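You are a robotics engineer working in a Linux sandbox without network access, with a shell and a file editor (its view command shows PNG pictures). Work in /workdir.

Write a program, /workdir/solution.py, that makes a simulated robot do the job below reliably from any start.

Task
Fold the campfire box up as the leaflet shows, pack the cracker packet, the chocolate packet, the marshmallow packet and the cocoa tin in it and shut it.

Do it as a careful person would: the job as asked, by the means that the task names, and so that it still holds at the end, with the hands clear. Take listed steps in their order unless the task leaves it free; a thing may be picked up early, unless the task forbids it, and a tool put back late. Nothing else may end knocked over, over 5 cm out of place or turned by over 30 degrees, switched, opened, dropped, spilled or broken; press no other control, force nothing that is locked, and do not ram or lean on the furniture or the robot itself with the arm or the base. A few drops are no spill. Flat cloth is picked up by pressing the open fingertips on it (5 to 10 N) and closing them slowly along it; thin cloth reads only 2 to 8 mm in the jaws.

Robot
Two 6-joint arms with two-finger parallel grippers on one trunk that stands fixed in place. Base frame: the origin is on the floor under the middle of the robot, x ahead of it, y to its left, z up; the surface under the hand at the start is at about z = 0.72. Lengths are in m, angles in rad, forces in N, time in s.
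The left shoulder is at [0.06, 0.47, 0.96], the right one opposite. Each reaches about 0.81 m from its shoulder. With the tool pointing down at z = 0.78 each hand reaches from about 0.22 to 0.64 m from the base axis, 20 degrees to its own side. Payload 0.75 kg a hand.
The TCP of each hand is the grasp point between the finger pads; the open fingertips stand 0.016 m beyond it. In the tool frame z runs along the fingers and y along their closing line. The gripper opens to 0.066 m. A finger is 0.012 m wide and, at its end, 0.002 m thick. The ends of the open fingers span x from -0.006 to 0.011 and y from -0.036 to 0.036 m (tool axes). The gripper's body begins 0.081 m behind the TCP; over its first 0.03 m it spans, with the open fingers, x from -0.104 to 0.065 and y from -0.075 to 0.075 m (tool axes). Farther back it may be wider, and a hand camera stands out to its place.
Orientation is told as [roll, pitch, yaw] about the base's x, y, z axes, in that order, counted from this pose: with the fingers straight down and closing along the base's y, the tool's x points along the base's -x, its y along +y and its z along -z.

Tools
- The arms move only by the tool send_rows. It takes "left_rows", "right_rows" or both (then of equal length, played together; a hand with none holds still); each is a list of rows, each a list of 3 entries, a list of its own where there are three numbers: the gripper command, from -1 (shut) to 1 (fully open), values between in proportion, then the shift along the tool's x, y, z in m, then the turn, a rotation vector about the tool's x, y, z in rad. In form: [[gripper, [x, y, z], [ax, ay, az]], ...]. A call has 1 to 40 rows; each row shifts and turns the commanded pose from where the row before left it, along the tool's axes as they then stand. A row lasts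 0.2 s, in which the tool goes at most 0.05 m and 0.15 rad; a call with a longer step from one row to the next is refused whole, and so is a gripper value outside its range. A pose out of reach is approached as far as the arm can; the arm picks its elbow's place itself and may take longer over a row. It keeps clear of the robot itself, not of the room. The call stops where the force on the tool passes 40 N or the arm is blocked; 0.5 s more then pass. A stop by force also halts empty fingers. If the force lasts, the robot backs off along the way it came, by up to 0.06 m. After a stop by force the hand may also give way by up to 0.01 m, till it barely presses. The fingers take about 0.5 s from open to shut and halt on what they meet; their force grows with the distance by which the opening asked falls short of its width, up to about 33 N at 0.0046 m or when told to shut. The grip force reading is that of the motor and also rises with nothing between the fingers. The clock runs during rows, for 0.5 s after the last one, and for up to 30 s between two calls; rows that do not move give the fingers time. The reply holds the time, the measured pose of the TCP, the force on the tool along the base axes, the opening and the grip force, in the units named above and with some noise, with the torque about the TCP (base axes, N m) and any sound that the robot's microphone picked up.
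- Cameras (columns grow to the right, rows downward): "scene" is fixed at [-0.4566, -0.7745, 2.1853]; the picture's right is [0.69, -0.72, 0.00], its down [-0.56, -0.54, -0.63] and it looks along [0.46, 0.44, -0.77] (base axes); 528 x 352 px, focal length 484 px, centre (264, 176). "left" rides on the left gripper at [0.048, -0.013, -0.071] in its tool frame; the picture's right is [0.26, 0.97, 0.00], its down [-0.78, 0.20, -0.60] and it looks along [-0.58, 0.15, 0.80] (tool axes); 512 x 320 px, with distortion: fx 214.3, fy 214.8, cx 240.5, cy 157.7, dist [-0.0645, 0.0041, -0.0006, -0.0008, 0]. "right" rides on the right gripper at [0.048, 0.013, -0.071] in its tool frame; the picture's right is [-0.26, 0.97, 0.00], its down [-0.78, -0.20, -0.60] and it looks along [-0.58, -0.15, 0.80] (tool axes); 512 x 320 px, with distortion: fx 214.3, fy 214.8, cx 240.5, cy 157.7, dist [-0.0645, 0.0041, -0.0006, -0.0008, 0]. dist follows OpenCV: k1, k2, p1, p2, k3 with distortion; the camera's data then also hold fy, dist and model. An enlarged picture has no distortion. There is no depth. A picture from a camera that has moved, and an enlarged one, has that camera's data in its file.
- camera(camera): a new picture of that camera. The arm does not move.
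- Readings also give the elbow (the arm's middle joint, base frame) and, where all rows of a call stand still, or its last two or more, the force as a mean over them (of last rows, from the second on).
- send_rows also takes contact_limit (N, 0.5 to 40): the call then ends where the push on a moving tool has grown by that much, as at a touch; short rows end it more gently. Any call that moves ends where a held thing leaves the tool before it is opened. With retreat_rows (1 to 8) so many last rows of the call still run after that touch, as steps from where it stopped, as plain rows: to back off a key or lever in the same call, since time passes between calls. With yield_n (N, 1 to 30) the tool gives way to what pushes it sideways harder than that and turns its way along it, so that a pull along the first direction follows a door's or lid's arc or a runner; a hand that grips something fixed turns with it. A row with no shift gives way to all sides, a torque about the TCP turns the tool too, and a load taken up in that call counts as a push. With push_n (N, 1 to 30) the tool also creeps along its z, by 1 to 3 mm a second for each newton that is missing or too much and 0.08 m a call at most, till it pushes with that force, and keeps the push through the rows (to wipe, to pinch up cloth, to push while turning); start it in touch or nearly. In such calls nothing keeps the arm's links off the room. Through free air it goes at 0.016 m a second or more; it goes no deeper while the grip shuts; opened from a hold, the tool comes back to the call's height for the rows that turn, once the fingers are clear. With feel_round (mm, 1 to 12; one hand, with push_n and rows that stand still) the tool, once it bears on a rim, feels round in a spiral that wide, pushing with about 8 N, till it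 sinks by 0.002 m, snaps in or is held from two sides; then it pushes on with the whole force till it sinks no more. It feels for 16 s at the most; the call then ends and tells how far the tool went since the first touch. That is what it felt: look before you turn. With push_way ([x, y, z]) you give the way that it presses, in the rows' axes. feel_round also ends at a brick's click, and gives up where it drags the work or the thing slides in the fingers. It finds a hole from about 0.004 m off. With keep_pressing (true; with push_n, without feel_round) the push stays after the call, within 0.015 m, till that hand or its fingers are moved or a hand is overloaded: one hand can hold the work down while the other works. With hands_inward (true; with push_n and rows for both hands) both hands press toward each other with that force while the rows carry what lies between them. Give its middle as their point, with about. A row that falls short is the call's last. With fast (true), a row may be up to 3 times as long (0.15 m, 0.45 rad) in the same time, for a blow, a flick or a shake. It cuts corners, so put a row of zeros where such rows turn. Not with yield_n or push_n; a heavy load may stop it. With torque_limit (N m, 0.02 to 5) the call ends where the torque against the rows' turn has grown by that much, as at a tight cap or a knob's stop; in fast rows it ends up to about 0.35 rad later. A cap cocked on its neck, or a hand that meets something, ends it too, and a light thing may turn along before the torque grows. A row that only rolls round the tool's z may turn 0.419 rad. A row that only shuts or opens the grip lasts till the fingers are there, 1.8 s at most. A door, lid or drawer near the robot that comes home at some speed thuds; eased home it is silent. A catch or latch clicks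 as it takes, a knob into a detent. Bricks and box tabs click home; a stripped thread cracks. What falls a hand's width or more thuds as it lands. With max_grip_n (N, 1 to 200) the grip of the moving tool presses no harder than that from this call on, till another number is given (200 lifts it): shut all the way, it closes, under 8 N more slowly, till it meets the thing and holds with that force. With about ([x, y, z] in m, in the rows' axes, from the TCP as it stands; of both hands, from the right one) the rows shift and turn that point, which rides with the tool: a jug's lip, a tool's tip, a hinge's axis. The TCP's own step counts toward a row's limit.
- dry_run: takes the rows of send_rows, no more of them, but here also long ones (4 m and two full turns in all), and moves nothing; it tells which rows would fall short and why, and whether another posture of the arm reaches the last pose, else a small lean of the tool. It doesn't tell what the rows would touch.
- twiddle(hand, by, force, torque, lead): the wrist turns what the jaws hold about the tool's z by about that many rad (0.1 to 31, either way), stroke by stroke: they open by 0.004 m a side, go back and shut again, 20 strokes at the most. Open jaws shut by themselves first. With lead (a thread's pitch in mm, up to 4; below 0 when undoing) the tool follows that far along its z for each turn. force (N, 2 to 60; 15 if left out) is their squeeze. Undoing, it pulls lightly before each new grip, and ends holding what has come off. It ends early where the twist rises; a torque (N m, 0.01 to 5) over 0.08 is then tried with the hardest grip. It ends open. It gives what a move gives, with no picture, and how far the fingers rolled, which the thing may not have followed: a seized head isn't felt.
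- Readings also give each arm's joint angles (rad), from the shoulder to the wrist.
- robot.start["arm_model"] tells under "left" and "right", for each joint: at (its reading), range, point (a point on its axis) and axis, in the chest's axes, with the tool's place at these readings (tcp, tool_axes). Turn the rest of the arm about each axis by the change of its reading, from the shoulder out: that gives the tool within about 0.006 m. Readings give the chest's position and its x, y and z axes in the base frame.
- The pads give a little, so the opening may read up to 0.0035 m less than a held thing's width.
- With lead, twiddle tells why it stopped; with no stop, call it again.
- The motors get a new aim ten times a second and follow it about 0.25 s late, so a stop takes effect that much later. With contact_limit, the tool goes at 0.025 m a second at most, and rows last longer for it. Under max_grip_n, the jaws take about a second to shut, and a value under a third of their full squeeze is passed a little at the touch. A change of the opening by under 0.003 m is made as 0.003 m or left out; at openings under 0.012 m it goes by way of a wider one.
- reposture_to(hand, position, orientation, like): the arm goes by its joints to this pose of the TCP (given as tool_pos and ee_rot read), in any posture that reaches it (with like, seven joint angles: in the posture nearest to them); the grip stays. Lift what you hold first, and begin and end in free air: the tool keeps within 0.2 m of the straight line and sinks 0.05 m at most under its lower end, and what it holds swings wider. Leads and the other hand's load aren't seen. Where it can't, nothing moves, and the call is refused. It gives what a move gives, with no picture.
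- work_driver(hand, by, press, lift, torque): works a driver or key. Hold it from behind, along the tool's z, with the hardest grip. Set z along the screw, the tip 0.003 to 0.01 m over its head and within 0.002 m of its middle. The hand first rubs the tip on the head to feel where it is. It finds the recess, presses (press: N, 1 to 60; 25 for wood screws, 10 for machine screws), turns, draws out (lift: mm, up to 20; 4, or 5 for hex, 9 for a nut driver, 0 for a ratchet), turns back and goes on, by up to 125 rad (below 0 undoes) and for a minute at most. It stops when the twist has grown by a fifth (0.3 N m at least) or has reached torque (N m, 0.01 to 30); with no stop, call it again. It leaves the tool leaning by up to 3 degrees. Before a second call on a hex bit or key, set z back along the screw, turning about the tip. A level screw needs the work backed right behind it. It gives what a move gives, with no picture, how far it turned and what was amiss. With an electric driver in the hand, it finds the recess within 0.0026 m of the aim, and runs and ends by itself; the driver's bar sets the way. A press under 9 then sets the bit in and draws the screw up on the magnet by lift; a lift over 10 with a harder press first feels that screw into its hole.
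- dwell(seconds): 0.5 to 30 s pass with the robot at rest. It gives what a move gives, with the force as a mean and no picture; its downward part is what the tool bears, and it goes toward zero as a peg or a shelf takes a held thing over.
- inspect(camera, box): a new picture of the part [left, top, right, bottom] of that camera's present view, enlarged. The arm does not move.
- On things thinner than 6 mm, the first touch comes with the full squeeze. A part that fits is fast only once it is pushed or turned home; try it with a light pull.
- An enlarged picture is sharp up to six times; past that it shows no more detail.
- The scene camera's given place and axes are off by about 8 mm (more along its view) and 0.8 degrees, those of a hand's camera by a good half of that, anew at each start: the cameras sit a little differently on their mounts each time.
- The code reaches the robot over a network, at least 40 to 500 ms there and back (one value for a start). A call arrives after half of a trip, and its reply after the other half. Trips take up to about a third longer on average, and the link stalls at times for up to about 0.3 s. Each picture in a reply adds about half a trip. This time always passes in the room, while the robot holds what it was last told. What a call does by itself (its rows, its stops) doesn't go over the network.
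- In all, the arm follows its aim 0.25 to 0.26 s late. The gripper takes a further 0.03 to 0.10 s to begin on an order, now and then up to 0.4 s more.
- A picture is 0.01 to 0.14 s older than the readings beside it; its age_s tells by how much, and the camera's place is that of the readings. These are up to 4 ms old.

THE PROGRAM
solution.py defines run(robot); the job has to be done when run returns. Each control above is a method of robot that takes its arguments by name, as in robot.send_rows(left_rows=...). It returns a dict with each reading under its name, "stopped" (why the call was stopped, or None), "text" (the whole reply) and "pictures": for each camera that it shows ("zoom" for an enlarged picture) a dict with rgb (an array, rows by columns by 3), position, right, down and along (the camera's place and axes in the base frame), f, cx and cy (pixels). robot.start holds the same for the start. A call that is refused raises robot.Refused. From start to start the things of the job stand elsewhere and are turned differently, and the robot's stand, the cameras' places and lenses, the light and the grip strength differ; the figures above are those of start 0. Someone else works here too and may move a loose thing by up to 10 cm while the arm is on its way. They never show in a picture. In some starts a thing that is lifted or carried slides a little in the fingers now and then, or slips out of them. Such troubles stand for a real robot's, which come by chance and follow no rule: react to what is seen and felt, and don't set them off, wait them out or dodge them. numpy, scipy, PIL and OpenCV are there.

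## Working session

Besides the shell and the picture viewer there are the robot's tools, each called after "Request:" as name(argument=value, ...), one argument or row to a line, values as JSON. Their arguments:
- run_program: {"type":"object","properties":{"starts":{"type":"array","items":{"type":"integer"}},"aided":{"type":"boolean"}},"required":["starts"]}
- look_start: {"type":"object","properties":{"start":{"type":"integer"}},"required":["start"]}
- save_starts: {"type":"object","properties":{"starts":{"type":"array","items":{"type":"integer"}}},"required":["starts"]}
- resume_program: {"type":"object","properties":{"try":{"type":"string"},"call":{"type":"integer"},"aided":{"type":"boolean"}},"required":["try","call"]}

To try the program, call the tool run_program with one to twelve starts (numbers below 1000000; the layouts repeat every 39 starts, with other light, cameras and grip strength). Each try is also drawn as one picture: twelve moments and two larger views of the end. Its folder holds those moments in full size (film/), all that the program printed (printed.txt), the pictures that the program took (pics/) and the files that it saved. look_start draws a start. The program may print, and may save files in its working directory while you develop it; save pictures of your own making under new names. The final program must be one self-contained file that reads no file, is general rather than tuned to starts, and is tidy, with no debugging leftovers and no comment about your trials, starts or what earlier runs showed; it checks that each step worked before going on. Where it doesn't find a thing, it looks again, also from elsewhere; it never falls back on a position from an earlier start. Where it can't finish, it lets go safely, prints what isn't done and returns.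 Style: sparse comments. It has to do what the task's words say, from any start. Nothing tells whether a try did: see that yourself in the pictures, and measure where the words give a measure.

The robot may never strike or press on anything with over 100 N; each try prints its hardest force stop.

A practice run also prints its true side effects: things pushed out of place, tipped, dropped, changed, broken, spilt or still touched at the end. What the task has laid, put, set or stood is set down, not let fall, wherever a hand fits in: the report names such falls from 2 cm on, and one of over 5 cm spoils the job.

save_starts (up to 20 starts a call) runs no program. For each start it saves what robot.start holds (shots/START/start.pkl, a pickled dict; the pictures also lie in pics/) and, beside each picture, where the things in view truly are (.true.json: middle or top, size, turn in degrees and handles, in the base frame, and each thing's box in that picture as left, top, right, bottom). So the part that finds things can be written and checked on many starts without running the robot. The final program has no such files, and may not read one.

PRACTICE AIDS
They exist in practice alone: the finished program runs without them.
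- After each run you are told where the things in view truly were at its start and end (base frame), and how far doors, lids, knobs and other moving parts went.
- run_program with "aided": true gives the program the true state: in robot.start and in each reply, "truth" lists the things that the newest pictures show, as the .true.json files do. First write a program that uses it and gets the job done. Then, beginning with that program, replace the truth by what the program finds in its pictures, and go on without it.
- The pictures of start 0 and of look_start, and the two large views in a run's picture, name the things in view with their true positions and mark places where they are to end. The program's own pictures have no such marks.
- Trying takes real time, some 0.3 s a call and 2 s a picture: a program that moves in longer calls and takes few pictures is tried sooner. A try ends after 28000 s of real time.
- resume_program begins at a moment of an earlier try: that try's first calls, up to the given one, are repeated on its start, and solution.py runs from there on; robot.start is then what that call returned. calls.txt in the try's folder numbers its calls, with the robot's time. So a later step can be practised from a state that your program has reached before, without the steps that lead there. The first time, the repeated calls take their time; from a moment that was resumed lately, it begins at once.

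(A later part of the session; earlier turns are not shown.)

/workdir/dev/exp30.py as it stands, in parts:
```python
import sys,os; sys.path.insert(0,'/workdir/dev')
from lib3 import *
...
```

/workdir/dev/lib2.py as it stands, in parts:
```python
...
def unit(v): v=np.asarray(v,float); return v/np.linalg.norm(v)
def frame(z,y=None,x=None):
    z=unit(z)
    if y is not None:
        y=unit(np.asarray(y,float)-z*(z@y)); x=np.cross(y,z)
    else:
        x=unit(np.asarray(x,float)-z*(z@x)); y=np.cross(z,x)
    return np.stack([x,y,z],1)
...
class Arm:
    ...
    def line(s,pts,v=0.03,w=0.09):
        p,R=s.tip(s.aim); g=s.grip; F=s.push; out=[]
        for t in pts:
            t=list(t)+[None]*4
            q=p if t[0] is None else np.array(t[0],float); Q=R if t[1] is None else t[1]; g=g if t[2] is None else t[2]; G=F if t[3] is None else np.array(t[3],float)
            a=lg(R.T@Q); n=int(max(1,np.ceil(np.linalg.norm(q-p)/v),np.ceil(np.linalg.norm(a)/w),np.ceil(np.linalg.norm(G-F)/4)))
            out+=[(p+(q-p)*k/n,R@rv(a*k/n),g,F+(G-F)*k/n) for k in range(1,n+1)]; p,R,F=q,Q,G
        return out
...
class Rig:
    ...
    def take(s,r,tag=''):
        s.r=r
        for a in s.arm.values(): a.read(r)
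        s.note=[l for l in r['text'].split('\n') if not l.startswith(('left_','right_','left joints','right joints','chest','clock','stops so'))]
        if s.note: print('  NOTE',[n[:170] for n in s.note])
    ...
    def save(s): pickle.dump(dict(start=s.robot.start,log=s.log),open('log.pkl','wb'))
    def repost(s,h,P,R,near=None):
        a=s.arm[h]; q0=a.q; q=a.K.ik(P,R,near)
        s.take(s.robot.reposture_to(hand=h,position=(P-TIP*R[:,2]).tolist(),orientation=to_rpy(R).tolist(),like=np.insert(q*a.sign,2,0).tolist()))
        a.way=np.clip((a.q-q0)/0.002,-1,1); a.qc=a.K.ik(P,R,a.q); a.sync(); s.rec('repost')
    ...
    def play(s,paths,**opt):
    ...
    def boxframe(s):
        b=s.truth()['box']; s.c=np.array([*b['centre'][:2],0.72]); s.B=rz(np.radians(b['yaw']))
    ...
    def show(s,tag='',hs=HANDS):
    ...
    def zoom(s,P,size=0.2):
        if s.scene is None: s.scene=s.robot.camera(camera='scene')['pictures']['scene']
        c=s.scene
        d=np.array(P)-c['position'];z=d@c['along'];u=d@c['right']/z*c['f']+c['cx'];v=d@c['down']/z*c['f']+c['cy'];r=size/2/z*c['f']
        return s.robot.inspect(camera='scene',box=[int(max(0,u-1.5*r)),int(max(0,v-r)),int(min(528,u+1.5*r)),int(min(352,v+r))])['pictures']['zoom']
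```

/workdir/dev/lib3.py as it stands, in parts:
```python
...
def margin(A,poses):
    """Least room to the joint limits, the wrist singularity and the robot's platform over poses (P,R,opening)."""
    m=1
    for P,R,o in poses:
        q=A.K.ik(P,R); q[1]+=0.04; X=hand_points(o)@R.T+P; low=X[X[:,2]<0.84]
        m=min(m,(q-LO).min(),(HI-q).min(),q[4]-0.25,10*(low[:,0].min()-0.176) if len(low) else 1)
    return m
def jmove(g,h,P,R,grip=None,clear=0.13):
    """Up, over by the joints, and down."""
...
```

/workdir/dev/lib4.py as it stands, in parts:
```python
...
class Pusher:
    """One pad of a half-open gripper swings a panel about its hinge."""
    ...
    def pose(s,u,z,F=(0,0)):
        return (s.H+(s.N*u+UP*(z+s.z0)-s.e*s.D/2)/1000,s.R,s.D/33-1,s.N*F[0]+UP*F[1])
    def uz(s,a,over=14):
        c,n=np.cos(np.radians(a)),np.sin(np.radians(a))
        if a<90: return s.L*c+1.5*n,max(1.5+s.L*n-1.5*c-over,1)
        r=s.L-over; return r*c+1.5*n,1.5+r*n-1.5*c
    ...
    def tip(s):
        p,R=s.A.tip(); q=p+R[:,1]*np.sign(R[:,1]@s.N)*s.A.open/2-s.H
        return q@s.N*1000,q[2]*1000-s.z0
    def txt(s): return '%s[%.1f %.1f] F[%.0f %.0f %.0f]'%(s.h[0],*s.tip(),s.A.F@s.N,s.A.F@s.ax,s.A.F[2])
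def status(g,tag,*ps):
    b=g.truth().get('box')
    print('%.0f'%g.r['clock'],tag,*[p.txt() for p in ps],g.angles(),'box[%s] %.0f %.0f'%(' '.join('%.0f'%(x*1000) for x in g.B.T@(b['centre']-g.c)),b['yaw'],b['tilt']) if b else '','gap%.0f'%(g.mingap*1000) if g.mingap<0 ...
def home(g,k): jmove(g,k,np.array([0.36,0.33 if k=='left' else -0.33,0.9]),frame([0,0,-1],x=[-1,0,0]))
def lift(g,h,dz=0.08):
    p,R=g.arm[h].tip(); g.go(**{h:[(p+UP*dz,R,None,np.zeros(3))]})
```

Request:
resume_program(
  try="034_start2",
  call=22,
  aided=true,
)

```text
start 2: the program ran to its end; ended at 110 s after 31 calls; force stops 0; side effects: campfire is still touched; picture: runs/037_start2/film.png
truly, at the start (base frame, m): campfire box middle [0.41, -0.009, 0.721], turned -7.0 degrees; cracker packet middle [0.58, -0.298, 0.734], turned 128.0 degrees; campfire box inside top [0.411, -0.008, 0.723], turned -7.0 degrees; chocolate packet middle [0.45, -0.364, 0.729], turned -122.0 degrees; marshmallow packet middle [0.596, 0.399, 0.734], turned -98.0 degrees; cocoa tin middle [0.402, 0.413, 0.734], turned 51.0 degrees; campfire box lid flap middle [0.448, 0.309, 0.721], turned to 0.0 degrees (shut 90.0, open 0.0); campfire box lid middle [0.436, 0.207, 0.721], turned to 0.0 degrees (shut 90.0, open 0.0); campfire box left lid wing middle [0.331, 0.223, 0.721], turned to 0.0 degrees (shut 90.0, open 0.0); campfire box left front ear middle [0.282, -0.107, 0.721], turned to -0.0 degrees (shut 90.0, open 0.0); campfire box right lid wing middle [0.542, 0.198, 0.721], turned to 0.0 degrees (shut 90.0, open 0.0); campfire box wall top middle [0.394, -0.149, 0.721], turned to -0.0 degrees (shut 90.0, open 0.0); campfire box front wall middle [0.398, -0.12, 0.721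], turned to -0.0 degrees (shut 90.0, open 0.0); campfire box inner wall middle [0.391, -0.176, 0.721], turned to -0.0 degrees (shut 90.0, open 0.0); campfire box back wall middle [0.423, 0.102, 0.721], turned to -0.0 degrees (shut 90.0, open 0.0); campfire box left side middle [0.295, 0.004, 0.721], turned to 0.0 degrees (shut 90.0, open 0.0)
truly, at the end (base frame, m): campfire box middle [0.407, -0.011, 0.721], turned -7.0 degrees; cracker packet middle [0.58, -0.298, 0.734], turned 128.0 degrees; campfire box inside top [0.407, -0.009, 0.723], turned -7.0 degrees; chocolate packet middle [0.45, -0.364, 0.729], turned -122.0 degrees; marshmallow packet middle [0.596, 0.399, 0.734], turned -98.0 degrees; cocoa tin middle [0.402, 0.413, 0.734], turned 51.0 degrees; campfire box left side middle [0.292, 0.004, 0.727], turned to 12.1 degrees (shut 90.0, open 0.0); campfire box right side middle [0.523, -0.026, 0.722], turned to 0.0 degrees (shut 90.0, open 0.0); campfire box right front ear middle [0.508, -0.137, 0.722], turned to 0.0 degrees (shut 90.0, open 0.0); campfire box front wall middle [0.393, -0.122, 0.722], turned to 0.0 degrees (shut 90.0, open 0.0); campfire box left back ear middle [0.306, 0.114, 0.727], turned to 0.0 degrees (shut 90.0, open 0.0); campfire box wall top middle [0.389, -0.15, 0.722], turned to -0.0 degrees (shut 90.0, open 0.0); campfire box left front ear middle [0.278, -0.108, 0.727], turned to 0.0 degrees (shut 90.0, open 0.0); campfire box back wall middle [0.421, 0.1, 0.721], turned to 0.0 degrees (shut 90.0, open 0.0); campfire box inner wall middle [0.386, -0.178, 0.722], turned to -0.0 degrees (shut 90.0, open 0.0); campfire box left lid wing middle [0.33, 0.222, 0.722], turned to 0.0 degrees (shut 90.0, open 0.0)
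truly, parts that move: campfire box lid flap turns from 90 (shut) to 0 (open) degrees: 0 at the start, 0 to 0 on the way, 0 at the end; campfire box lid turns from 90 (shut) to 0 (open) degrees: 0 at the start, 0 to 0 on the way, -0 at the end; campfire box left lid wing turns from 90 (shut) to 0 (open) degrees: 0 at the start, 0 to 0 on the way, 0 at the end; campfire box left front ear turns from 90 (shut) to 0 (open) degrees: -0 at the start, -0 to -0 on the way, 0 at the end; campfire box right lid wing turns from 90 (shut) to 0 (open) degrees: 0 at the start, 0 to 0 on the way, 0 at the end; campfire box wall top turns from 90 (shut) to 0 (open) degrees: -0 at the start, -0 to -0 on the way, -0 at the end; campfire box front wall turns from 90 (shut) to 0 (open) degrees: -0 at the start, -0 to -0 on the way, 0 at the end; campfire box inner wall turns from 90 (shut) to 0 (open) degrees: -0 at the start, -0 to -0 on the way, -0 at the end
```

```bash
cd /workdir; for d in runs/037*; do echo == $d; cat $d/out.txt; done
```

```text
== runs/037_start2
56 hold r[55.3 -19.4 3.3] e[0.3 0.6 0.3] F[6 9 19] o0.0 ls=10 box[-1 -0 1] -7 0
67 a20 l[49.9 4.9] F[7 -0 -2] ls=5 box[-1 -1 1] -7 0 
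    [ 6.  8. 20.]
68 a30 l[49.3 9.7] F[5 -2 -5] ls=11 box[-1 -1 1] -7 0 
    [ 6.  7. 20.]
70 a45 l[47.3 16.9] F[9 2 -5] ls=19 box[-1 -1 1] -7 0 
    [ 6.  7. 20.]
72 a60 l[28.1 26.2] F[1 -2 -4] ls=12 box[-1 -1 1] -7 0 
    [ 5.  5. 23.]
74 a75 l[-1.4 36.1] F[6 7 2] ls=12 box[-1 -1 1] -7 0 
    [ 5.  6. 20.]
75 a90 l[-16.2 37.1] F[7 7 1] ls=12 box[-1 -1 1] -7 0 
    [ 5.  6. 21.]
76 a105 l[-31.5 36.2] F[8 6 2] ls=12 box[-1 -1 1] -7 0 
    [ 5.  6. 20.]
78 a120 l[-39.7 30.4] F[7 6 2] ls=12 box[-1 -1 1] -7 0 gap23
    [ 6.  5. 21.]
79 a135 l[-44.0 22.5] F[7 7 3] ls=12 box[-1 -1 1] -7 0 gap16
    [ 5.  5. 21.]
80 a150 l[-43.8 13.5] F[8 7 3] ls=12 box[-1 -2 1] -7 0 gap12
    [ 6.  6. 21.]
81 top150 l[-43.9 13.6] F[8 7 3] ls=12 box[-1 -2 1] -7 0 gap12
83 back120 l[-31.7 31.2] F[-8 -7 -4] ls=12 box[-1 -2 1] -7 0 gap12
87 REST l[25.7 29.0] F[-7 -8 -5] ls=12 box[-1 -2 1] -7 0 gap25
92 top162 l[-42.7 4.3] F[7 6 3] ls=12 box[-2 -2 1] -7 0 gap12
94 back120 l[-33.2 30.3] F[-10 -7 -4] ls=12 box[-2 -2 1] -7 0 gap13
98 REST l[25.4 29.5] F[-6 -8 -4] ls=12 box[-2 -2 1] -7 0 gap25
103 top172 l[-42.6 3.7] F[9 9 11] ls=12 box[-2 -2 1] -7 0 gap12
106 back120 l[-33.5 30.5] F[-8 -8 -5] ls=12 box[-2 -2 1] -7 0 gap12
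109 REST l[25.7 29.5] F[-7 -7 -5] ls=12 box[-2 -2 1] -7 0 gap25
```

```bash
cd /workdir
cat > solution.py <<'E'
import sys,os; sys.path.insert(0,'/workdir/dev')
from lib4 import *
def run(robot):
    try: job(robot)
    except RuntimeError as e: print('ERR',e)
def job(robot):
    g=Rig(robot); W=g.W
    for h in HANDS: g.repost(h,np.array([0.36,0.3 if h=='left' else -0.3,0.9]),frame([0,0,-1],x=[-1,0,0]))
    g.take(robot.dwell(seconds=0.5)); g.zoom([0.4,0,0.72],0.25); g.take(robot.dwell(seconds=0.5)); g.boxframe(); B=g.B
    h,o='left','right'; p=Pusher(g,h,(-91.5,0),(-1,0),50,22,D=40,psi=3,z0=2,k=0.3); hp=(55,-20); Rh=B@frame([0,0.5,-1],x=[0,1,0])
    jmove(g,o,W(*hp,25),Rh,-1); g.go(**{o:[(W(*hp,3),Rh)]},v=0.005); z=3
    g.go(**{o:[(W(*hp,z),Rh,None,-UP*26)]}); g.show('hold',[o])
    jmove(g,h,*p.pose(p.L+12,25)[:3]); g.go(**{h:[p.pose(p.L+12,1),p.pose(p.L,1)]},v=0.004); status(g,'touch',p)
    def go(*pts): g.go(**{h:list(pts)},v=0.004)
    go(p.pose(p.L,1,(-11,0))); status(g,'load',p)
    for a,F in ((20,11),(30,11),(40,10),(50,8),(60,7),(70,6.5),(80,6.5),(90,7)):
        go(p.pose(*p.uz(a,10+a/15),(-F,0))); status(g,f'a{a}',p)
    T=0.28; r=34
    def at(a,T):
        c,n=np.cos(np.radians(a)),np.sin(np.radians(a)); return p.pose(r*c+1.5*n,1.5+r*n-1.5*c,np.array([-n,c])*T/r*1000)
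    for top in (130,150,162,172):
        for a in list(range(100,top-4,10))+[top]:
            go(at(a,T)); u,zz=p.tip(); m=np.degrees(np.arctan2(zz-1.5,u))+2.5; status(g,f'a{a} m{m:.0f} T{T:.2f}',p)
            T=np.clip(T+0.006*(a-m),0,0.8)
        go(*[at(a,T*(a-80)/(top-80)) for a in range(top,79,-10)],at(60,0),at(50,0)); status(g,'REST',p); T=0.15
    g.zoom(p.H,0.25)
    g.save()
E
```

```text
(no output)
```

Request:
resume_program(
  try="034_start2",
  call=22,
  aided=true,
)

```text
start 2: the program ran to its end; ended at 127 s after 50 calls; force stops 0; side effects: campfire is still touched; picture: runs/038_start2/film.png
truly, at the start (base frame, m): campfire box middle [0.41, -0.009, 0.721], turned -7.0 degrees; cracker packet middle [0.58, -0.298, 0.734], turned 128.0 degrees; campfire box inside top [0.411, -0.008, 0.723], turned -7.0 degrees; chocolate packet middle [0.45, -0.364, 0.729], turned -122.0 degrees; marshmallow packet middle [0.596, 0.399, 0.734], turned -98.0 degrees; cocoa tin middle [0.402, 0.413, 0.734], turned 51.0 degrees; campfire box lid flap middle [0.448, 0.309, 0.721], turned to 0.0 degrees (shut 90.0, open 0.0); campfire box lid middle [0.436, 0.207, 0.721], turned to 0.0 degrees (shut 90.0, open 0.0); campfire box left lid wing middle [0.331, 0.223, 0.721], turned to 0.0 degrees (shut 90.0, open 0.0); campfire box left front ear middle [0.282, -0.107, 0.721], turned to -0.0 degrees (shut 90.0, open 0.0); campfire box right lid wing middle [0.542, 0.198, 0.721], turned to 0.0 degrees (shut 90.0, open 0.0); campfire box wall top middle [0.394, -0.149, 0.721], turned to -0.0 degrees (shut 90.0, open 0.0); campfire box front wall middle [0.398, -0.12, 0.721], turned to -0.0 degrees (shut 90.0, open 0.0); campfire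 box inner wall middle [0.391, -0.176, 0.721], turned to -0.0 degrees (shut 90.0, open 0.0); campfire box back wall middle [0.423, 0.102, 0.721], turned to -0.0 degrees (shut 90.0, open 0.0); campfire box left side middle [0.295, 0.004, 0.721], turned to 0.0 degrees (shut 90.0, open 0.0)
truly, at the end (base frame, m): campfire box middle [0.417, -0.014, 0.721], turned -8.0 degrees; cracker packet middle [0.58, -0.298, 0.734], turned 128.0 degrees; campfire box inside top [0.417, -0.013, 0.723], turned -8.0 degrees; chocolate packet middle [0.45, -0.364, 0.729], turned -122.0 degrees; marshmallow packet middle [0.596, 0.399, 0.734], turned -98.0 degrees; cocoa tin middle [0.402, 0.413, 0.734], turned 51.0 degrees; campfire box left side middle [0.323, -0.001, 0.746], turned to 82.5 degrees (shut 90.0, open 0.0); campfire box right side middle [0.532, -0.031, 0.722], turned to 0.0 degrees (shut 90.0, open 0.0); campfire box front wall middle [0.401, -0.125, 0.722], turned to 0.0 degrees (shut 90.0, open 0.0); campfire box right front ear middle [0.516, -0.142, 0.722], turned to 0.0 degrees (shut 90.0, open 0.0); campfire box left back ear middle [0.333, 0.11, 0.746], turned to -10.5 degrees (shut 90.0, open 0.0); campfire box wall top middle [0.397, -0.153, 0.722], turned to -0.0 degrees (shut 90.0, open 0.0); campfire box left front ear middle [0.301, -0.111, 0.746], turned to -10.5 degrees (shut 90.0, open 0.0); campfire box inner wall middle [0.393, -0.181, 0.722], turned to -0.0 degrees (shut 90.0, open 0.0); campfire box back wall middle [0.432, 0.096, 0.721], turned to 0.0 degrees (shut 90.0, open 0.0); campfire box left lid wing middle [0.343, 0.22, 0.722], turned to 0.0 degrees (shut 90.0, open 0.0)
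truly, parts that move: campfire box lid flap turns from 90 (shut) to 0 (open) degrees: 0 at the start, 0 to 0 on the way, 0 at the end; campfire box lid turns from 90 (shut) to 0 (open) degrees: 0 at the start, 0 to 0 on the way, -0 at the end; campfire box left lid wing turns from 90 (shut) to 0 (open) degrees: 0 at the start, 0 to 0 on the way, 0 at the end; campfire box left front ear turns from 90 (shut) to 0 (open) degrees: -0 at the start, -20.7 to -0 on the way, -10.5 at the end; campfire box right lid wing turns from 90 (shut) to 0 (open) degrees: 0 at the start, 0 to 0 on the way, 0 at the end; campfire box wall top turns from 90 (shut) to 0 (open) degrees: -0 at the start, -0 to -0 on the way, -0 at the end; campfire box front wall turns from 90 (shut) to 0 (open) degrees: -0 at the start, -0 to 0.1 on the way, 0 at the end; campfire box inner wall turns from 90 (shut) to 0 (open) degrees: -0 at the start, -0 to -0 on the way, -0 at the end
```

```bash
cd /workdir; for d in runs/038*; do echo == $d; cat $d/out.txt; done
```

```text
== runs/038_start2
56 hold r[55.5 -19.3 3.3] e[0.5 0.7 0.3] F[6 9 19] o0.0 ls=10 box[-1 -0 1] -7 0
66 touch l[56.9 4.3] F[8 7 8]  box[-1 -0 1] -7 0 
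68 load l[43.5 4.1] F[15 4 4] ls=5 box[5 -2 1] -9 0 
69 a20 l[43.3 5.2] F[11 -1 -5] ls=6 box[5 -2 1] -9 0 
70 a30 l[42.2 11.2] F[12 -0 -4] ls=14 box[5 -2 1] -9 0 
71 a40 l[40.1 18.6] F[13 2 -2] ls=23 box[5 -2 1] -9 0 
73 a50 l[38.7 21.5] F[11 2 -5] ls=26 box[5 -2 1] -9 0 
74 a60 l[36.1 26.2] F[18 8 -0] ls=32 box[5 -2 1] -9 0 
75 a70 l[30.0 31.6] F[19 10 6] ls=40 box[9 -4 1] -8 0 
77 a80 l[14.8 39.3] F[12 3 5] ls=64 box[9 -4 1] -8 0 
78 a90 l[-9.1 37.5] F[12 6 3] ls=92 box[9 -4 1] -8 0 
79 a100 m116 T0.28 l[-15.6 36.9] F[12 4 3] ls=103 box[9 -4 1] -8 0 
80 a110 m120 T0.18 l[-17.8 36.3] F[10 5 4] ls=106 box[9 -4 1] -8 0 
81 a120 m124 T0.12 l[-18.8 32.7] F[10 7 6] ls=110 box[9 -4 1] -8 0 gap29
82 a130 m129 T0.10 l[-20.5 29.2] F[10 8 7] ls=115 box[9 -4 1] -8 0 gap24
86 REST l[22.2 26.1] F[-7 -8 -4] ls=61 box[9 -4 1] -8 0 gap24
88 a100 m108 T0.15 l[-9.2 33.9] F[10 6 1] ls=93 box[9 -4 1] -8 0 
89 a110 m113 T0.10 l[-12.2 33.7] F[11 7 4] ls=98 box[9 -4 1] -8 0 
90 a120 m118 T0.08 l[-14.4 31.2] F[10 8 4] ls=103 box[9 -4 1] -8 0 gap29
91 a130 m128 T0.09 l[-19.0 28.2] F[11 7 6] ls=113 box[9 -4 1] -8 0 gap24
92 a140 m137 T0.10 l[-24.1 25.7] F[10 8 6] ls=125 box[9 -4 1] -8 0 gap21
93 a150 m146 T0.12 l[-28.3 22.4] F[11 8 10] lbe=-1 lfe=-1 ls=135 box[9 -4 1] -8 0 gap19
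98 REST l[22.1 25.8] F[-7 -8 -5] lbe=-1 lfe=-1 ls=72 box[9 -4 1] -8 0 gap19
100 a100 m112 T0.15 l[-11.4 34.1] F[10 7 1] lbe=-1 lfe=-1 ls=97 box[9 -4 1] -8 0 
101 a110 m117 T0.08 l[-14.5 33.2] F[9 7 3] lbe=-1 lfe=-1 ls=103 box[9 -4 1] -8 0 
102 a120 m120 T0.04 l[-15.5 31.0] F[9 8 4] lbe=-1 lfe=-1 ls=105 box[9 -4 1] -8 0 gap29
103 a130 m125 T0.04 l[-17.4 28.7] F[10 8 4] lbe=-1 lfe=-1 ls=110 box[9 -4 1] -8 0 gap24
104 a140 m136 T0.06 l[-21.9 24.9] F[10 7 6] lbe=-1 lfe=-1 ls=122 box[9 -4 1] -8 0 gap21
106 a150 m146 T0.09 l[-26.7 21.6] F[8 6 8] lbe=-1 lfe=-1 ls=134 box[9 -4 1] -8 0 gap19
107 a162 m150 T0.12 l[-28.5 19.5] F[14 12 16] lbe=-9 lfe=-9 ls=140 box[9 -4 1] -8 0 gap18
112 REST l[22.6 26.3] F[-7 -6 -5] lbe=-1 lfe=-1 ls=78 box[9 -4 1] -8 0 gap19
114 a100 m113 T0.15 l[-12.3 34.1] F[10 7 2] lbe=-1 lfe=-1 ls=98 box[9 -4 1] -8 0 
115 a110 m116 T0.07 l[-14.2 33.5] F[8 7 3] lbe=-1 lfe=-1 ls=102 box[9 -4 1] -8 0 
116 a120 m120 T0.03 l[-15.3 31.3] F[9 8 4] lbe=-1 lfe=-1 ls=105 box[9 -4 1] -8 0 gap29
117 a130 m126 T0.03 l[-17.6 28.1] F[9 6 4] lbe=-1 lfe=-1 ls=111 box[9 -4 1] -8 0 gap25
118 a140 m136 T0.06 l[-22.7 25.6] F[10 6 5] lbe=-1 lfe=-1 ls=123 box[9 -4 1] -8 0 gap21
119 a150 m144 T0.08 l[-26.6 22.3] F[7 5 7] lbe=-1 lfe=-1 ls=134 box[9 -4 1] -8 0 gap19
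120 a160 m149 T0.12 l[-28.6 20.2] F[12 10 14] lbe=-7 lfe=-7 ls=139 box[9 -4 1] -8 0 gap19
121 a172 m155 T0.18 l[-30.6 17.7] F[16 15 24] lbe=-21 lfe=-21 ls=145 box[9 -4 1] -8 0 gap20
127 REST l[22.4 27.2] F[-7 -7 -5] lbe=-10 lfe=-10 ls=82 box[9 -4 1] -8 0 gap19
```

```bash
cd /workdir
cat > dev/lib5.py <<'E'
from lib4 import *
rad=np.radians
def cs(a): return np.cos(rad(a)),np.sin(rad(a))
def best_frame(A,cands,poses):
    """Of the (cost, R) candidates, the one with room for all poses(R)."""
    sc=[min(margin(A,poses(R)),0.1)-c for c,R in cands]; k=int(np.argmax(sc))
    if sc[k]+cands[k][0]<0.03: print('  tight',A.name,'%.2f'%(sc[k]+cands[k][0]))
    return cands[k][1]
class Hold:
    def __init__(s,g,h,xy,away,lean=27,z=3):
        s.g=g; s.h=h; s.A=A=g.arm[h]; s.P=g.W(*xy,z); t=unit(g.B@np.array([*away,0.]))
        s.R=best_frame(A,[(0.003*abs(l-lean)+0.01*(sg<0),frame(-t*np.sin(rad(l))-UP*np.cos(rad(l)),x=t*sg)) for l in (lean-8,lean,lean+8,lean+15) for sg in (1,-1) if sg<0 or l<45],lambda R:[(s.P,R,0)])
    def press(s,N=22):
        g=s.g; jmove(g,s.h,s.P+UP*0.02,s.R,-1); z=0.004
        while True:
            g.go(**{s.h:[(s.P+UP*z,s.R)]},v=0.005)
            if s.A.tip()[0][2]-s.P[2]-z>0.0015 or z<-0.012: break
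            z-=0.003
        s.P=s.P+UP*z; s.N=N-6
        for k in range(3):
            g.go(**{s.h:[s.at()]}); e=N-s.A.F[2]
            if abs(e)<2.5: break
            s.N+=e
        g.show('hold %.0f'%s.N,[s.h]); return s
    def at(s,F=np.zeros(3)): return (s.P,s.R,None,-UP*s.N-0.55*F*[1,1,0])
    def off(s): s.g.go(**{s.h:[(s.P,s.R,None,np.zeros(3)),(s.P+UP*0.07,s.R)]})
class Fold:
    def __init__(s,g,h,hinge,n,L,away,lean=20):
        s.g=g; s.h=h; s.A=A=g.arm[h]; s.N=N=g.B@np.array([*n,0.]); s.ax=np.cross(N,UP); s.H=g.W(*hinge,0); s.L=L; s.hold=None
        t=s.ax*np.sign(s.ax@g.B@np.array([*away,0.]))
        def poses(R):
            s.R0=R; return [(*s.pose(u,z,p,D)[:2],D/1000) for u,z,p,D in ((L+12,0,-7,66),(L,30,0,66),(-30,15,0,30))]
        s.R0=best_frame(A,[(0.003*abs(l-lean)+0.01*(sg<0),frame(-t*np.sin(rad(l))-UP*np.cos(rad(l)),x=t*sg)) for l in (lean-10,lean,lean+8,lean+15) for sg in (1,-1)],poses)
    def pose(s,u,z,psi=0,D=66,F=(0,0)):
        Q=rv(s.ax*rad(psi))
        return (s.H+(s.N*u+UP*z-Q@s.N*D/2)/1000,Q@s.R0,D/33-1,s.N*F[0]+UP*F[1])
    def tip(s):
        p,R=s.A.tip(); q=p+R[:,1]*np.sign(R[:,1]@s.N)*s.A.open/2-s.H
        return np.array([q@s.N,q[2]])*1000
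    def txt(s): return '%s[%.1f %.1f] F[%.0f %.0f %.0f]'%(s.h[0],*s.tip(),s.A.F@s.N,s.A.F@s.ax,s.A.F[2])
    def go(s,*pts,v=0.005,tag=None):
        path=s.A.line(pts,v); s.g.play({s.h:path,s.hold.h:[(*s.hold.at(p[3])[:2],-1,s.hold.at(p[3])[3]) for p in path]})
        if tag: status(s.g,tag,s)
    def find(s):
        L=s.L; jmove(s.g,s.h,*s.pose(L+12,22,-7)[:3]); s.g.robot.camera(camera=s.h); z=8
        while True:
            s.go(s.pose(L+12,z,-7))
            if s.tip()[1]-z>1.5 or z<-10: break
            z-=3
        s.H=s.H+UP*(z+1)/1000; status(s.g,'down %.0f'%z,s)
    def crease(s,P=14,top=38):
        L=s.L; s.go(s.pose(L+12,0,-7),s.pose(L,0,-7,F=(-4,0)),s.pose(L,0,-7,F=(-10,0)),tag='edge')
        s.H=s.H+s.N*(s.tip()[0]-L)/1000
        arc=lambda a:(lambda c,n:s.pose(L*c,L*n+1,-7+a/3,F=(-P*c-4*n*(a>0),-P*n+4*c*(a>0))))(*cs(a))
        s.go(arc(0),tag='load')
        for a in (12,25,top): s.go(arc(a-8),arc(a-4),arc(a),tag=f'lift{a}')
        c,n=cs(top); s.go(s.pose(L*c+4,L*n-4,0),s.pose(L+8,12,-3),s.pose(L+8,2,-3),tag='rest')
    def push(s,top,press):
        L=s.L; s.go(s.pose(L-2,2,-3,F=(-7,0)),tag='again')
        if s.tip()[0]<L-14: return False
        def edge(a,F,D=66): c,n=cs(a); return s.pose(L*c+1.5*n,max(2,L*n-8-a/15),0,D,(-F,0))
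        s.go(edge(20,7),edge(30,7),edge(40,6),tag='a40')
        s.go(edge(50,5,54),edge(60,4,42),edge(75,4,30),edge(90,4,30),tag='a90')
        r=L-13; T=3; du=0
        def face(a,F,dz=0): c,n=cs(a); return s.pose(r*c+1.5*n+du,1.5+r*n-1.5*c+dz,0,30,(-F*n,F*c))
        for a in range(105,top+1,15):
            s.go(face(a-7,T),face(a,T),tag=f'a{a}'); du=np.clip(du+0.7*(r*cs(a)[0]+1.5*cs(a)[1]-s.tip()[0]),-15,15)
        p=face(top,T); s.go((*p[:3],-UP*press),tag='press')
        s.go(*[face(a,0) for a in range(top,85,-15)],face(70,0),s.pose(30,70,0,30),tag='REST'); return True
    def run(s,hold,top,press):
        s.hold=hold; s.find()
        for k in range(2):
            s.crease()
            if s.push(top,press): return
            s.go(s.pose(s.L,15,-7),s.pose(s.L+12,15,-7),s.pose(s.L+12,0,-7))
        raise RuntimeError('fold')
def ear(g,h,sx,sy,side=80,top=165):
    A=g.arm[h]; c,n=cs(side); z=28; H=g.W(sx*(91.5+z*c/n),sy*83.3,z); r=42
    ex,ey=g.B[:,0]*sx,g.B[:,1]*sy
    def at(a,R,m=5): c,n=cs(a); return (H+(ey*(r*c+m*n)+ex*(-r*n+m*c))/1000,R)
    t=unit((A.K.S-H)*[1,1,0])
    R=best_frame(A,[(0.003*l,frame(-t*np.sin(rad(l))-UP*np.cos(rad(l)),x=rz(k*np.pi/2)@ey)) for l in (0,10,20) for k in range(4)],lambda R:[(*at(a,R,15),0) for a in (0,90,160)])
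    jmove(g,h,*at(0,R,18),-1); g.robot.camera(camera=h)
    for a0,a1 in ((0,45),(60,90),(105,135),(150,top)):
        g.go(**{h:[at(a,R) for a in range(a0,a1+1,15)]},v=0.008); g.show(f'ear{a1}',[h])
    g.go(**{h:[at(a,R) for a in range(top-15,59,-15)]},v=0.012); lift(g,h); g.show('REST',[h])
def look(g,P=(0,0,0)):
    g.zoom(g.W(*P),0.25); g.take(g.robot.dwell(seconds=0.5)); g.boxframe()
def resume(g):
    for h in HANDS: lift(g,h,0.05); g.repost(h,np.array([0.36,0.33 if h=='left' else -0.33,0.9]),frame([0,0,-1],x=[-1,0,0]))
    g.zoom([0.4,0,0.72],0.25); g.take(g.robot.dwell(seconds=0.5)); g.boxframe()
E
cat > solution.py <<'E'
import sys,os; sys.path.insert(0,'/workdir/dev')
from lib5 import *
def run(robot):
    try: job(robot)
    except RuntimeError as e: print('ERR',e)
def job(robot):
    var=int(os.getcwd().split('start')[-1])//39
    g=Rig(robot); g.boxframe(); home(g,'left')
    def near():
        H=Hold(g,'right',(55,-15),(0,-1)).press(); Fold(g,'left',(-91.5,15),(-1,0),50,(0,1)).run(H,142,14); home(g,'left'); H.off(); home(g,'right'); look(g)
    def far():
        H=Hold(g,'left',(-55,-20),(0,1)).press(); Fold(g,'right',(91.5,-50),(1,0),50,(0,-1),25).run(H,142,14); home(g,'right'); H.off(); home(g,'left'); look(g)
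    if var==0: near(); far()
    else: home(g,'right'); far(); near()
    H=Hold(g,'right',(0,-30),(0,-1)).press(12); ear(g,'left',-1,1); ear(g,'left',1,1); home(g,'left'); H.off(); home(g,'right'); look(g)
    H=Hold(g,'left',(0,30),(0,1)).press(12); ear(g,'right',-1,-1); ear(g,'right',1,-1); home(g,'right'); H.off(); home(g,'left'); look(g)
    g.save()
E
```

```text
(no output)
```

Request:
run_program(
  starts=[2,41],
  aided=true,
)

```text
start 2: the program ran to its end; ended at 139 s after 67 calls; force stops 0; side effects: campfire is still touched; picture: runs/039_start2/film.png
truly, at the start (base frame, m): campfire box middle [0.41, -0.009, 0.721], turned -7.0 degrees; cracker packet middle [0.58, -0.298, 0.734], turned 128.0 degrees; campfire box inside top [0.411, -0.008, 0.723], turned -7.0 degrees; chocolate packet middle [0.45, -0.364, 0.729], turned -122.0 degrees; marshmallow packet middle [0.596, 0.399, 0.734], turned -98.0 degrees; cocoa tin middle [0.402, 0.413, 0.734], turned 51.0 degrees; campfire box lid flap middle [0.448, 0.309, 0.721], turned to 0.0 degrees (shut 90.0, open 0.0); campfire box lid middle [0.436, 0.207, 0.721], turned to 0.0 degrees (shut 90.0, open 0.0); campfire box left lid wing middle [0.331, 0.223, 0.721], turned to 0.0 degrees (shut 90.0, open 0.0); campfire box left front ear middle [0.282, -0.107, 0.721], turned to -0.0 degrees (shut 90.0, open 0.0); campfire box right lid wing middle [0.542, 0.198, 0.721], turned to 0.0 degrees (shut 90.0, open 0.0); campfire box wall top middle [0.394, -0.149, 0.721], turned to -0.0 degrees (shut 90.0, open 0.0); campfire box front wall middle [0.398, -0.12, 0.721], turned to -0.0 degrees (shut 90.0, open 0.0); campfire box inner wall middle [0.391, -0.176, 0.721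], turned to -0.0 degrees (shut 90.0, open 0.0); campfire box back wall middle [0.423, 0.102, 0.721], turned to -0.0 degrees (shut 90.0, open 0.0); campfire box left side middle [0.295, 0.004, 0.721], turned to 0.0 degrees (shut 90.0, open 0.0)
truly, at the end (base frame, m): campfire box middle [0.423, -0.004, 0.721], turned -14.0 degrees; cracker packet middle [0.58, -0.298, 0.734], turned 128.0 degrees; campfire box inside top [0.424, -0.003, 0.723], turned -14.0 degrees; chocolate packet middle [0.45, -0.364, 0.729], turned -122.0 degrees; marshmallow packet middle [0.596, 0.399, 0.734], turned -98.0 degrees; campfire box left back ear middle [0.336, 0.131, 0.724], turned to 0.0 degrees (shut 90.0, open 0.0); campfire box front wall middle [0.397, -0.113, 0.722], turned to 0.0 degrees (shut 90.0, open 0.0); campfire box back wall middle [0.45, 0.104, 0.721], turned to 0.0 degrees (shut 90.0, open 0.0); campfire box wall top middle [0.39, -0.141, 0.722], turned to 0.0 degrees (shut 90.0, open 0.0); campfire box left lid wing middle [0.372, 0.236, 0.722], turned to 0.0 degrees (shut 90.0, open 0.0); campfire box right side middle [0.537, -0.032, 0.722], turned to 0.0 degrees (shut 90.0, open 0.0); campfire box inner wall middle [0.384, -0.168, 0.722], turned to -0.0 degrees (shut 90.0, open 0.0); campfire box left side middle [0.31, 0.023, 0.724], turned to 4.8 degrees (shut 90.0, open 0.0); campfire box right front ear middle [0.51, -0.141, 0.722], turned to 0.1 degrees (shut 90.0, open 0.0); campfire box lid middle [0.475, 0.208, 0.721], turned to -0.0 degrees (shut 90.0, open 0.0); campfire box left front ear middle [0.284, -0.086, 0.724], turned to 0.0 degrees (shut 90.0, open 0.0)
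truly, parts that move: campfire box lid flap turns from 90 (shut) to 0 (open) degrees: 0 at the start, 0 to 0 on the way, 0 at the end; campfire box lid turns from 90 (shut) to 0 (open) degrees: 0 at the start, 0 to 0 on the way, -0 at the end; campfire box left lid wing turns from 90 (shut) to 0 (open) degrees: 0 at the start, 0 to 0 on the way, 0 at the end; campfire box left front ear turns from 90 (shut) to 0 (open) degrees: -0 at the start, -0 to -0 on the way, 0 at the end; campfire box right lid wing turns from 90 (shut) to 0 (open) degrees: 0 at the start, 0 to 0 on the way, 0 at the end; campfire box wall top turns from 90 (shut) to 0 (open) degrees: -0 at the start, -0 to -0 on the way, 0 at the end; campfire box front wall turns from 90 (shut) to 0 (open) degrees: -0 at the start, -0 to 0.1 on the way, 0 at the end; campfire box inner wall turns from 90 (shut) to 0 (open) degrees: -0 at the start, -0 to -0 on the way, -0 at the end

start 41: the program ran to its end; ended at 97 s after 51 calls; force stops 0; side effects: campfire is still touched; campfire left side is still touched; picture: runs/039_start41/film.png
truly, at the start (base frame, m): campfire box middle [0.41, -0.009, 0.721], turned -7.0 degrees; cracker packet middle [0.58, -0.298, 0.734], turned 128.0 degrees; campfire box inside top [0.411, -0.008, 0.723], turned -7.0 degrees; chocolate packet middle [0.45, -0.364, 0.729], turned -122.0 degrees; marshmallow packet middle [0.596, 0.399, 0.734], turned -98.0 degrees; cocoa tin middle [0.402, 0.413, 0.734], turned 51.0 degrees; campfire box inner wall middle [0.391, -0.176, 0.721], turned to -0.0 degrees (shut 90.0, open 0.0); campfire box wall top middle [0.394, -0.149, 0.721], turned to -0.0 degrees (shut 90.0, open 0.0); campfire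 box front wall middle [0.398, -0.12, 0.721], turned to -0.0 degrees (shut 90.0, open 0.0); campfire box left lid wing middle [0.331, 0.223, 0.721], turned to 0.0 degrees (shut 90.0, open 0.0); campfire box lid middle [0.436, 0.207, 0.721], turned to 0.0 degrees (shut 90.0, open 0.0); campfire box back wall middle [0.423, 0.102, 0.721], turned to -0.0 degrees (shut 90.0, open 0.0); campfire box left back ear middle [0.308, 0.115, 0.721], turned to 0.0 degrees (shut 90.0, open 0.0); campfire box left front ear middle [0.282, -0.107, 0.721], turned to -0.0 degrees (shut 90.0, open 0.0); campfire box right front ear middle [0.513, -0.135, 0.721], turned to -0.0 degrees (shut 90.0, open 0.0); campfire box lid flap middle [0.448, 0.309, 0.721], turned to 0.0 degrees (shut 90.0, open 0.0)
truly, at the end (base frame, m): campfire box middle [0.425, -0.018, 0.721], turned -13.0 degrees; cracker packet middle [0.58, -0.298, 0.734], turned 128.0 degrees; campfire box inside top [0.425, -0.016, 0.723], turned -13.0 degrees; chocolate packet middle [0.45, -0.364, 0.729], turned -122.0 degrees; marshmallow packet middle [0.596, 0.399, 0.734], turned -98.0 degrees; cocoa tin middle [0.402, 0.413, 0.734], turned 51.0 degrees; campfire box left side middle [0.324, 0.006, 0.744], turned to 61.3 degrees (shut 90.0, open 0.0); campfire box right side middle [0.539, -0.045, 0.722], turned to 0.1 degrees (shut 90.0, open 0.0); campfire box front wall middle [0.399, -0.127, 0.722], turned to 0.0 degrees (shut 90.0, open 0.0); campfire box left back ear middle [0.35, 0.114, 0.743], turned to 0.1 degrees (shut 90.0, open 0.0); campfire box right front ear middle [0.512, -0.155, 0.722], turned to 0.0 degrees (shut 90.0, open 0.0); campfire box wall top middle [0.393, -0.154, 0.722], turned to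 -0.0 degrees (shut 90.0, open 0.0); campfire box left front ear middle [0.298, -0.103, 0.743], turned to 0.1 degrees (shut 90.0, open 0.0); campfire box inner wall middle [0.386, -0.182, 0.722], turned to -0.0 degrees (shut 90.0, open 0.0); campfire box back wall middle [0.451, 0.091, 0.722], turned to 0.0 degrees (shut 90.0, open 0.0); campfire box right back ear middle [0.564, 0.063, 0.722], turned to 0.1 degrees (shut 90.0, open 0.0)
truly, parts that move: campfire box inner wall turns from 90 (shut) to 0 (open) degrees: -0 at the start, -0 to -0 on the way, -0 at the end; campfire box wall top turns from 90 (shut) to 0 (open) degrees: -0 at the start, -0 to -0 on the way, -0 at the end; campfire box front wall turns from 90 (shut) to 0 (open) degrees: -0 at the start, -0 to 0.1 on the way, 0 at the end; campfire box left lid wing turns from 90 (shut) to 0 (open) degrees: 0 at the start, 0 to 0 on the way, 0 at the end; campfire box lid turns from 90 (shut) to 0 (open) degrees: 0 at the start, 0 to 0 on the way, -0 at the end; campfire box back wall turns from 90 (shut) to 0 (open) degrees: -0 at the start, -0 to -0 on the way, 0 at the end; campfire box left back ear turns from 90 (shut) to 0 (open) degrees: 0 at the start, 0 to 0.1 on the way, 0.1 at the end; campfire box left front ear turns from 90 (shut) to 0 (open) degrees: -0 at the start, -0 to 0.1 on the way, 0.1 at the end
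```

```bash
cd /workdir; for d in runs/039*; do echo == $d; cat $d/out.txt; done
```

```text
== runs/039_start2
15 hold 21 r[55.8 -13.8 6.4] e[0.8 1.2 2.4] F[10 11 20] o0.0  box[2 2 1] -6 0
23 down 2 l[64.8 1.3] F[9 13 16]  box[2 1 1] -6 0 
25 edge l[48.8 1.6] F[16 8 8]  box[1 1 1] -7 0 
26 load l[49.6 1.6] F[21 7 8]  box[1 0 1] -7 0 
27 lift12 l[48.1 10.2] F[21 6 -0] ls=10 box[2 1 1] -7 0 
28 lift25 l[38.9 12.5] F[22 9 2] ls=12 box[9 3 1] -10 0 
30 lift38 l[36.7 18.8] F[22 11 4] ls=20 box[9 3 1] -10 0 
32 rest l[60.0 1.6] F[3 5 11] ls=4 box[10 3 1] -10 0 
34 again l[39.6 1.7] F[12 8 8] ls=4 box[10 3 1] -11 0 
35 a40 l[38.6 12.8] F[7 1 -7] ls=13 box[10 3 1] -11 0 
38 a90 l[-11.4 34.8] F[6 7 2] ls=5 box[13 3 1] -11 0 gap30
39 a105 l[-16.4 34.4] F[7 6 2] ls=5 box[13 3 1] -11 0 gap20
40 a120 l[-18.3 30.2] F[7 7 2] ls=5 box[13 3 1] -11 0 gap17
41 a135 l[-22.4 24.2] F[7 6 2] ls=5 box[13 3 1] -11 0 gap10
42 press l[-17.1 8.1] F[6 6 3] ls=5 box[13 3 1] -11 0 gap7
47 REST l[30.3 67.5] F[-7 -6 -5] ls=5 box[13 3 1] -11 0 gap7
72 hold 16 l[-53.6 -23.2 7.7] e[1.4 -3.2 3.7] F[2 -3 20] o0.0 ls=5 box[3 -3 1] -11 0
81 down 2 r[62.2 1.2] F[-10 11 10] ls=5 box[3 -3 1] -11 0 
83 edge r[49.2 1.4] F[23 -8 -4] ls=5 box[3 -3 1] -11 0 
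84 load r[47.1 1.3] F[21 -3 -4] ls=5 box[1 -3 1] -12 0 
86 lift12 r[45.7 8.3] F[25 -6 -6] ls=5 rs=7 box[-0 -3 1] -12 0 
87 lift25 r[39.6 13.5] F[23 -6 -5] ls=5 rs=10 box[-3 -4 1] -13 0 
88 lift38 r[-24.9 10.4] F[8 -10 -5] ls=5 box[-2 -4 1] -14 0 
91 rest r[59.2 2.3] F[-10 11 8] ls=5 box[-2 -4 1] -14 0 
92 again r[43.0 2.4] F[15 -8 -2] ls=5 box[-2 -4 1] -14 0 
94 a40 r[9.6 12.7] F[8 -10 -6] ls=5 box[-3 -3 1] -14 0 
96 a90 r[-17.3 28.7] F[8 -9 -5] ls=5 box[-3 -3 1] -14 0 
97 a105 r[-20.8 30.5] F[8 -7 -6] ls=5 box[-3 -3 1] -14 0 gap21
98 a120 r[-19.3 30.8] F[7 -7 -3] ls=5 box[-3 -3 1] -14 0 gap22
99 a135 r[-23.6 25.3] F[6 -7 -3] ls=5 box[-3 -3 1] -14 0 gap17
101 press r[-28.2 6.7] F[2 -1 2] ls=5 box[-3 -3 1] -14 0 gap15
106 REST r[29.1 64.6] F[0 -1 -5] ls=5 box[-3 -3 1] -14 0 gap15
131 hold 5 r[0.7 -28.0 8.3] e[0.7 2.0 4.3] F[-3 -4 13] o0.0 ls=5 box[2 4 1] -14 0
139 ear45 l[-71.0 117.2 25.3] e[-0.7 0.7 -2.7] F[-6 5 2] o0.0 gap18 ls=5 box[2 5 1] -14 0
ERR hands meet in row 6
== runs/039_start41
16 hold 16 l[-56.1 -22.6 7.6] e[-1.1 -2.6 3.6] F[4 -4 20] o0.0  box[3 -4 1] -6 0
24 down 2 r[62.1 1.1] F[-7 8 8]  box[3 -4 1] -6 0 
26 edge r[49.4 1.0] F[22 -9 -4]  box[2 -4 1] -7 0 
27 load r[47.6 0.9] F[25 -6 -4]  box[1 -5 1] -8 0 
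28 lift12 r[46.3 8.9] F[25 -6 -5] rs=8 box[-0 -5 1] -8 0 
29 lift25 r[-20.4 9.0] F[5 -10 -5]  box[-1 -4 1] -9 0 
30 lift38 r[-20.6 9.4] F[7 -7 -6]  box[-1 -4 1] -9 0 
33 rest r[57.3 1.9] F[-10 9 8]  box[-2 -3 1] -9 0 
35 again r[44.2 2.2] F[17 -7 -5]  box[-2 -3 1] -9 0 
36 a40 r[38.6 15.5] F[17 -9 -8] rs=13 box[-3 -5 1] -11 0 
38 a90 r[-15.7 29.7] F[8 -8 -5]  box[-3 -5 1] -11 0 
40 a105 r[-21.7 29.7] F[8 -9 -6]  box[-3 -5 1] -11 0 gap21
41 a120 r[-19.6 31.1] F[6 -7 -4]  box[-3 -5 1] -11 0 gap22
42 a135 r[-23.3 24.1] F[7 -7 -4]  box[-3 -5 1] -11 0 gap18
43 press r[-27.9 10.1] F[-1 -1 2]  box[-3 -5 1] -11 0 gap16
48 REST r[28.8 64.8] F[0 -0 -5]  box[-3 -5 1] -11 0 gap16
73 hold 22 r[55.1 -12.7 7.1] e[0.1 2.3 3.1] F[4 3 22] o0.0  box[1 3 1] -11 0
81 down 2 l[67.4 1.3] F[11 14 20]  box[2 2 1] -11 0 
83 edge l[47.6 1.6] F[17 6 7]  box[2 2 1] -11 0 
84 load l[50.0 1.6] F[24 8 11]  box[2 2 1] -11 0 
85 lift12 l[45.1 6.6] F[22 8 3] ls=6 box[5 4 1] -13 0 
86 lift25 l[43.1 12.8] F[23 9 3] ls=13 box[6 4 1] -13 0 
88 lift38 l[39.8 19.9] F[23 8 3] ls=21 box[7 4 1] -14 0 
90 rest l[61.9 1.3] F[7 8 10] ls=5 box[7 3 1] -14 0 
92 again l[42.6 1.6] F[12 4 7] ls=5 box[8 5 1] -14 0 
93 a40 l[40.4 13.0] F[7 -0 -8] ls=18 box[8 5 1] -14 0 
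95 a90 l[22.2 28.8] F[20 11 7] ls=39 box[18 -0 1] -14 0 gap29
96 a105 l[8.5 33.7] F[14 5 5] ls=60 box[19 -0 1] -13 0 gap19
ERR hands meet in row 4
```

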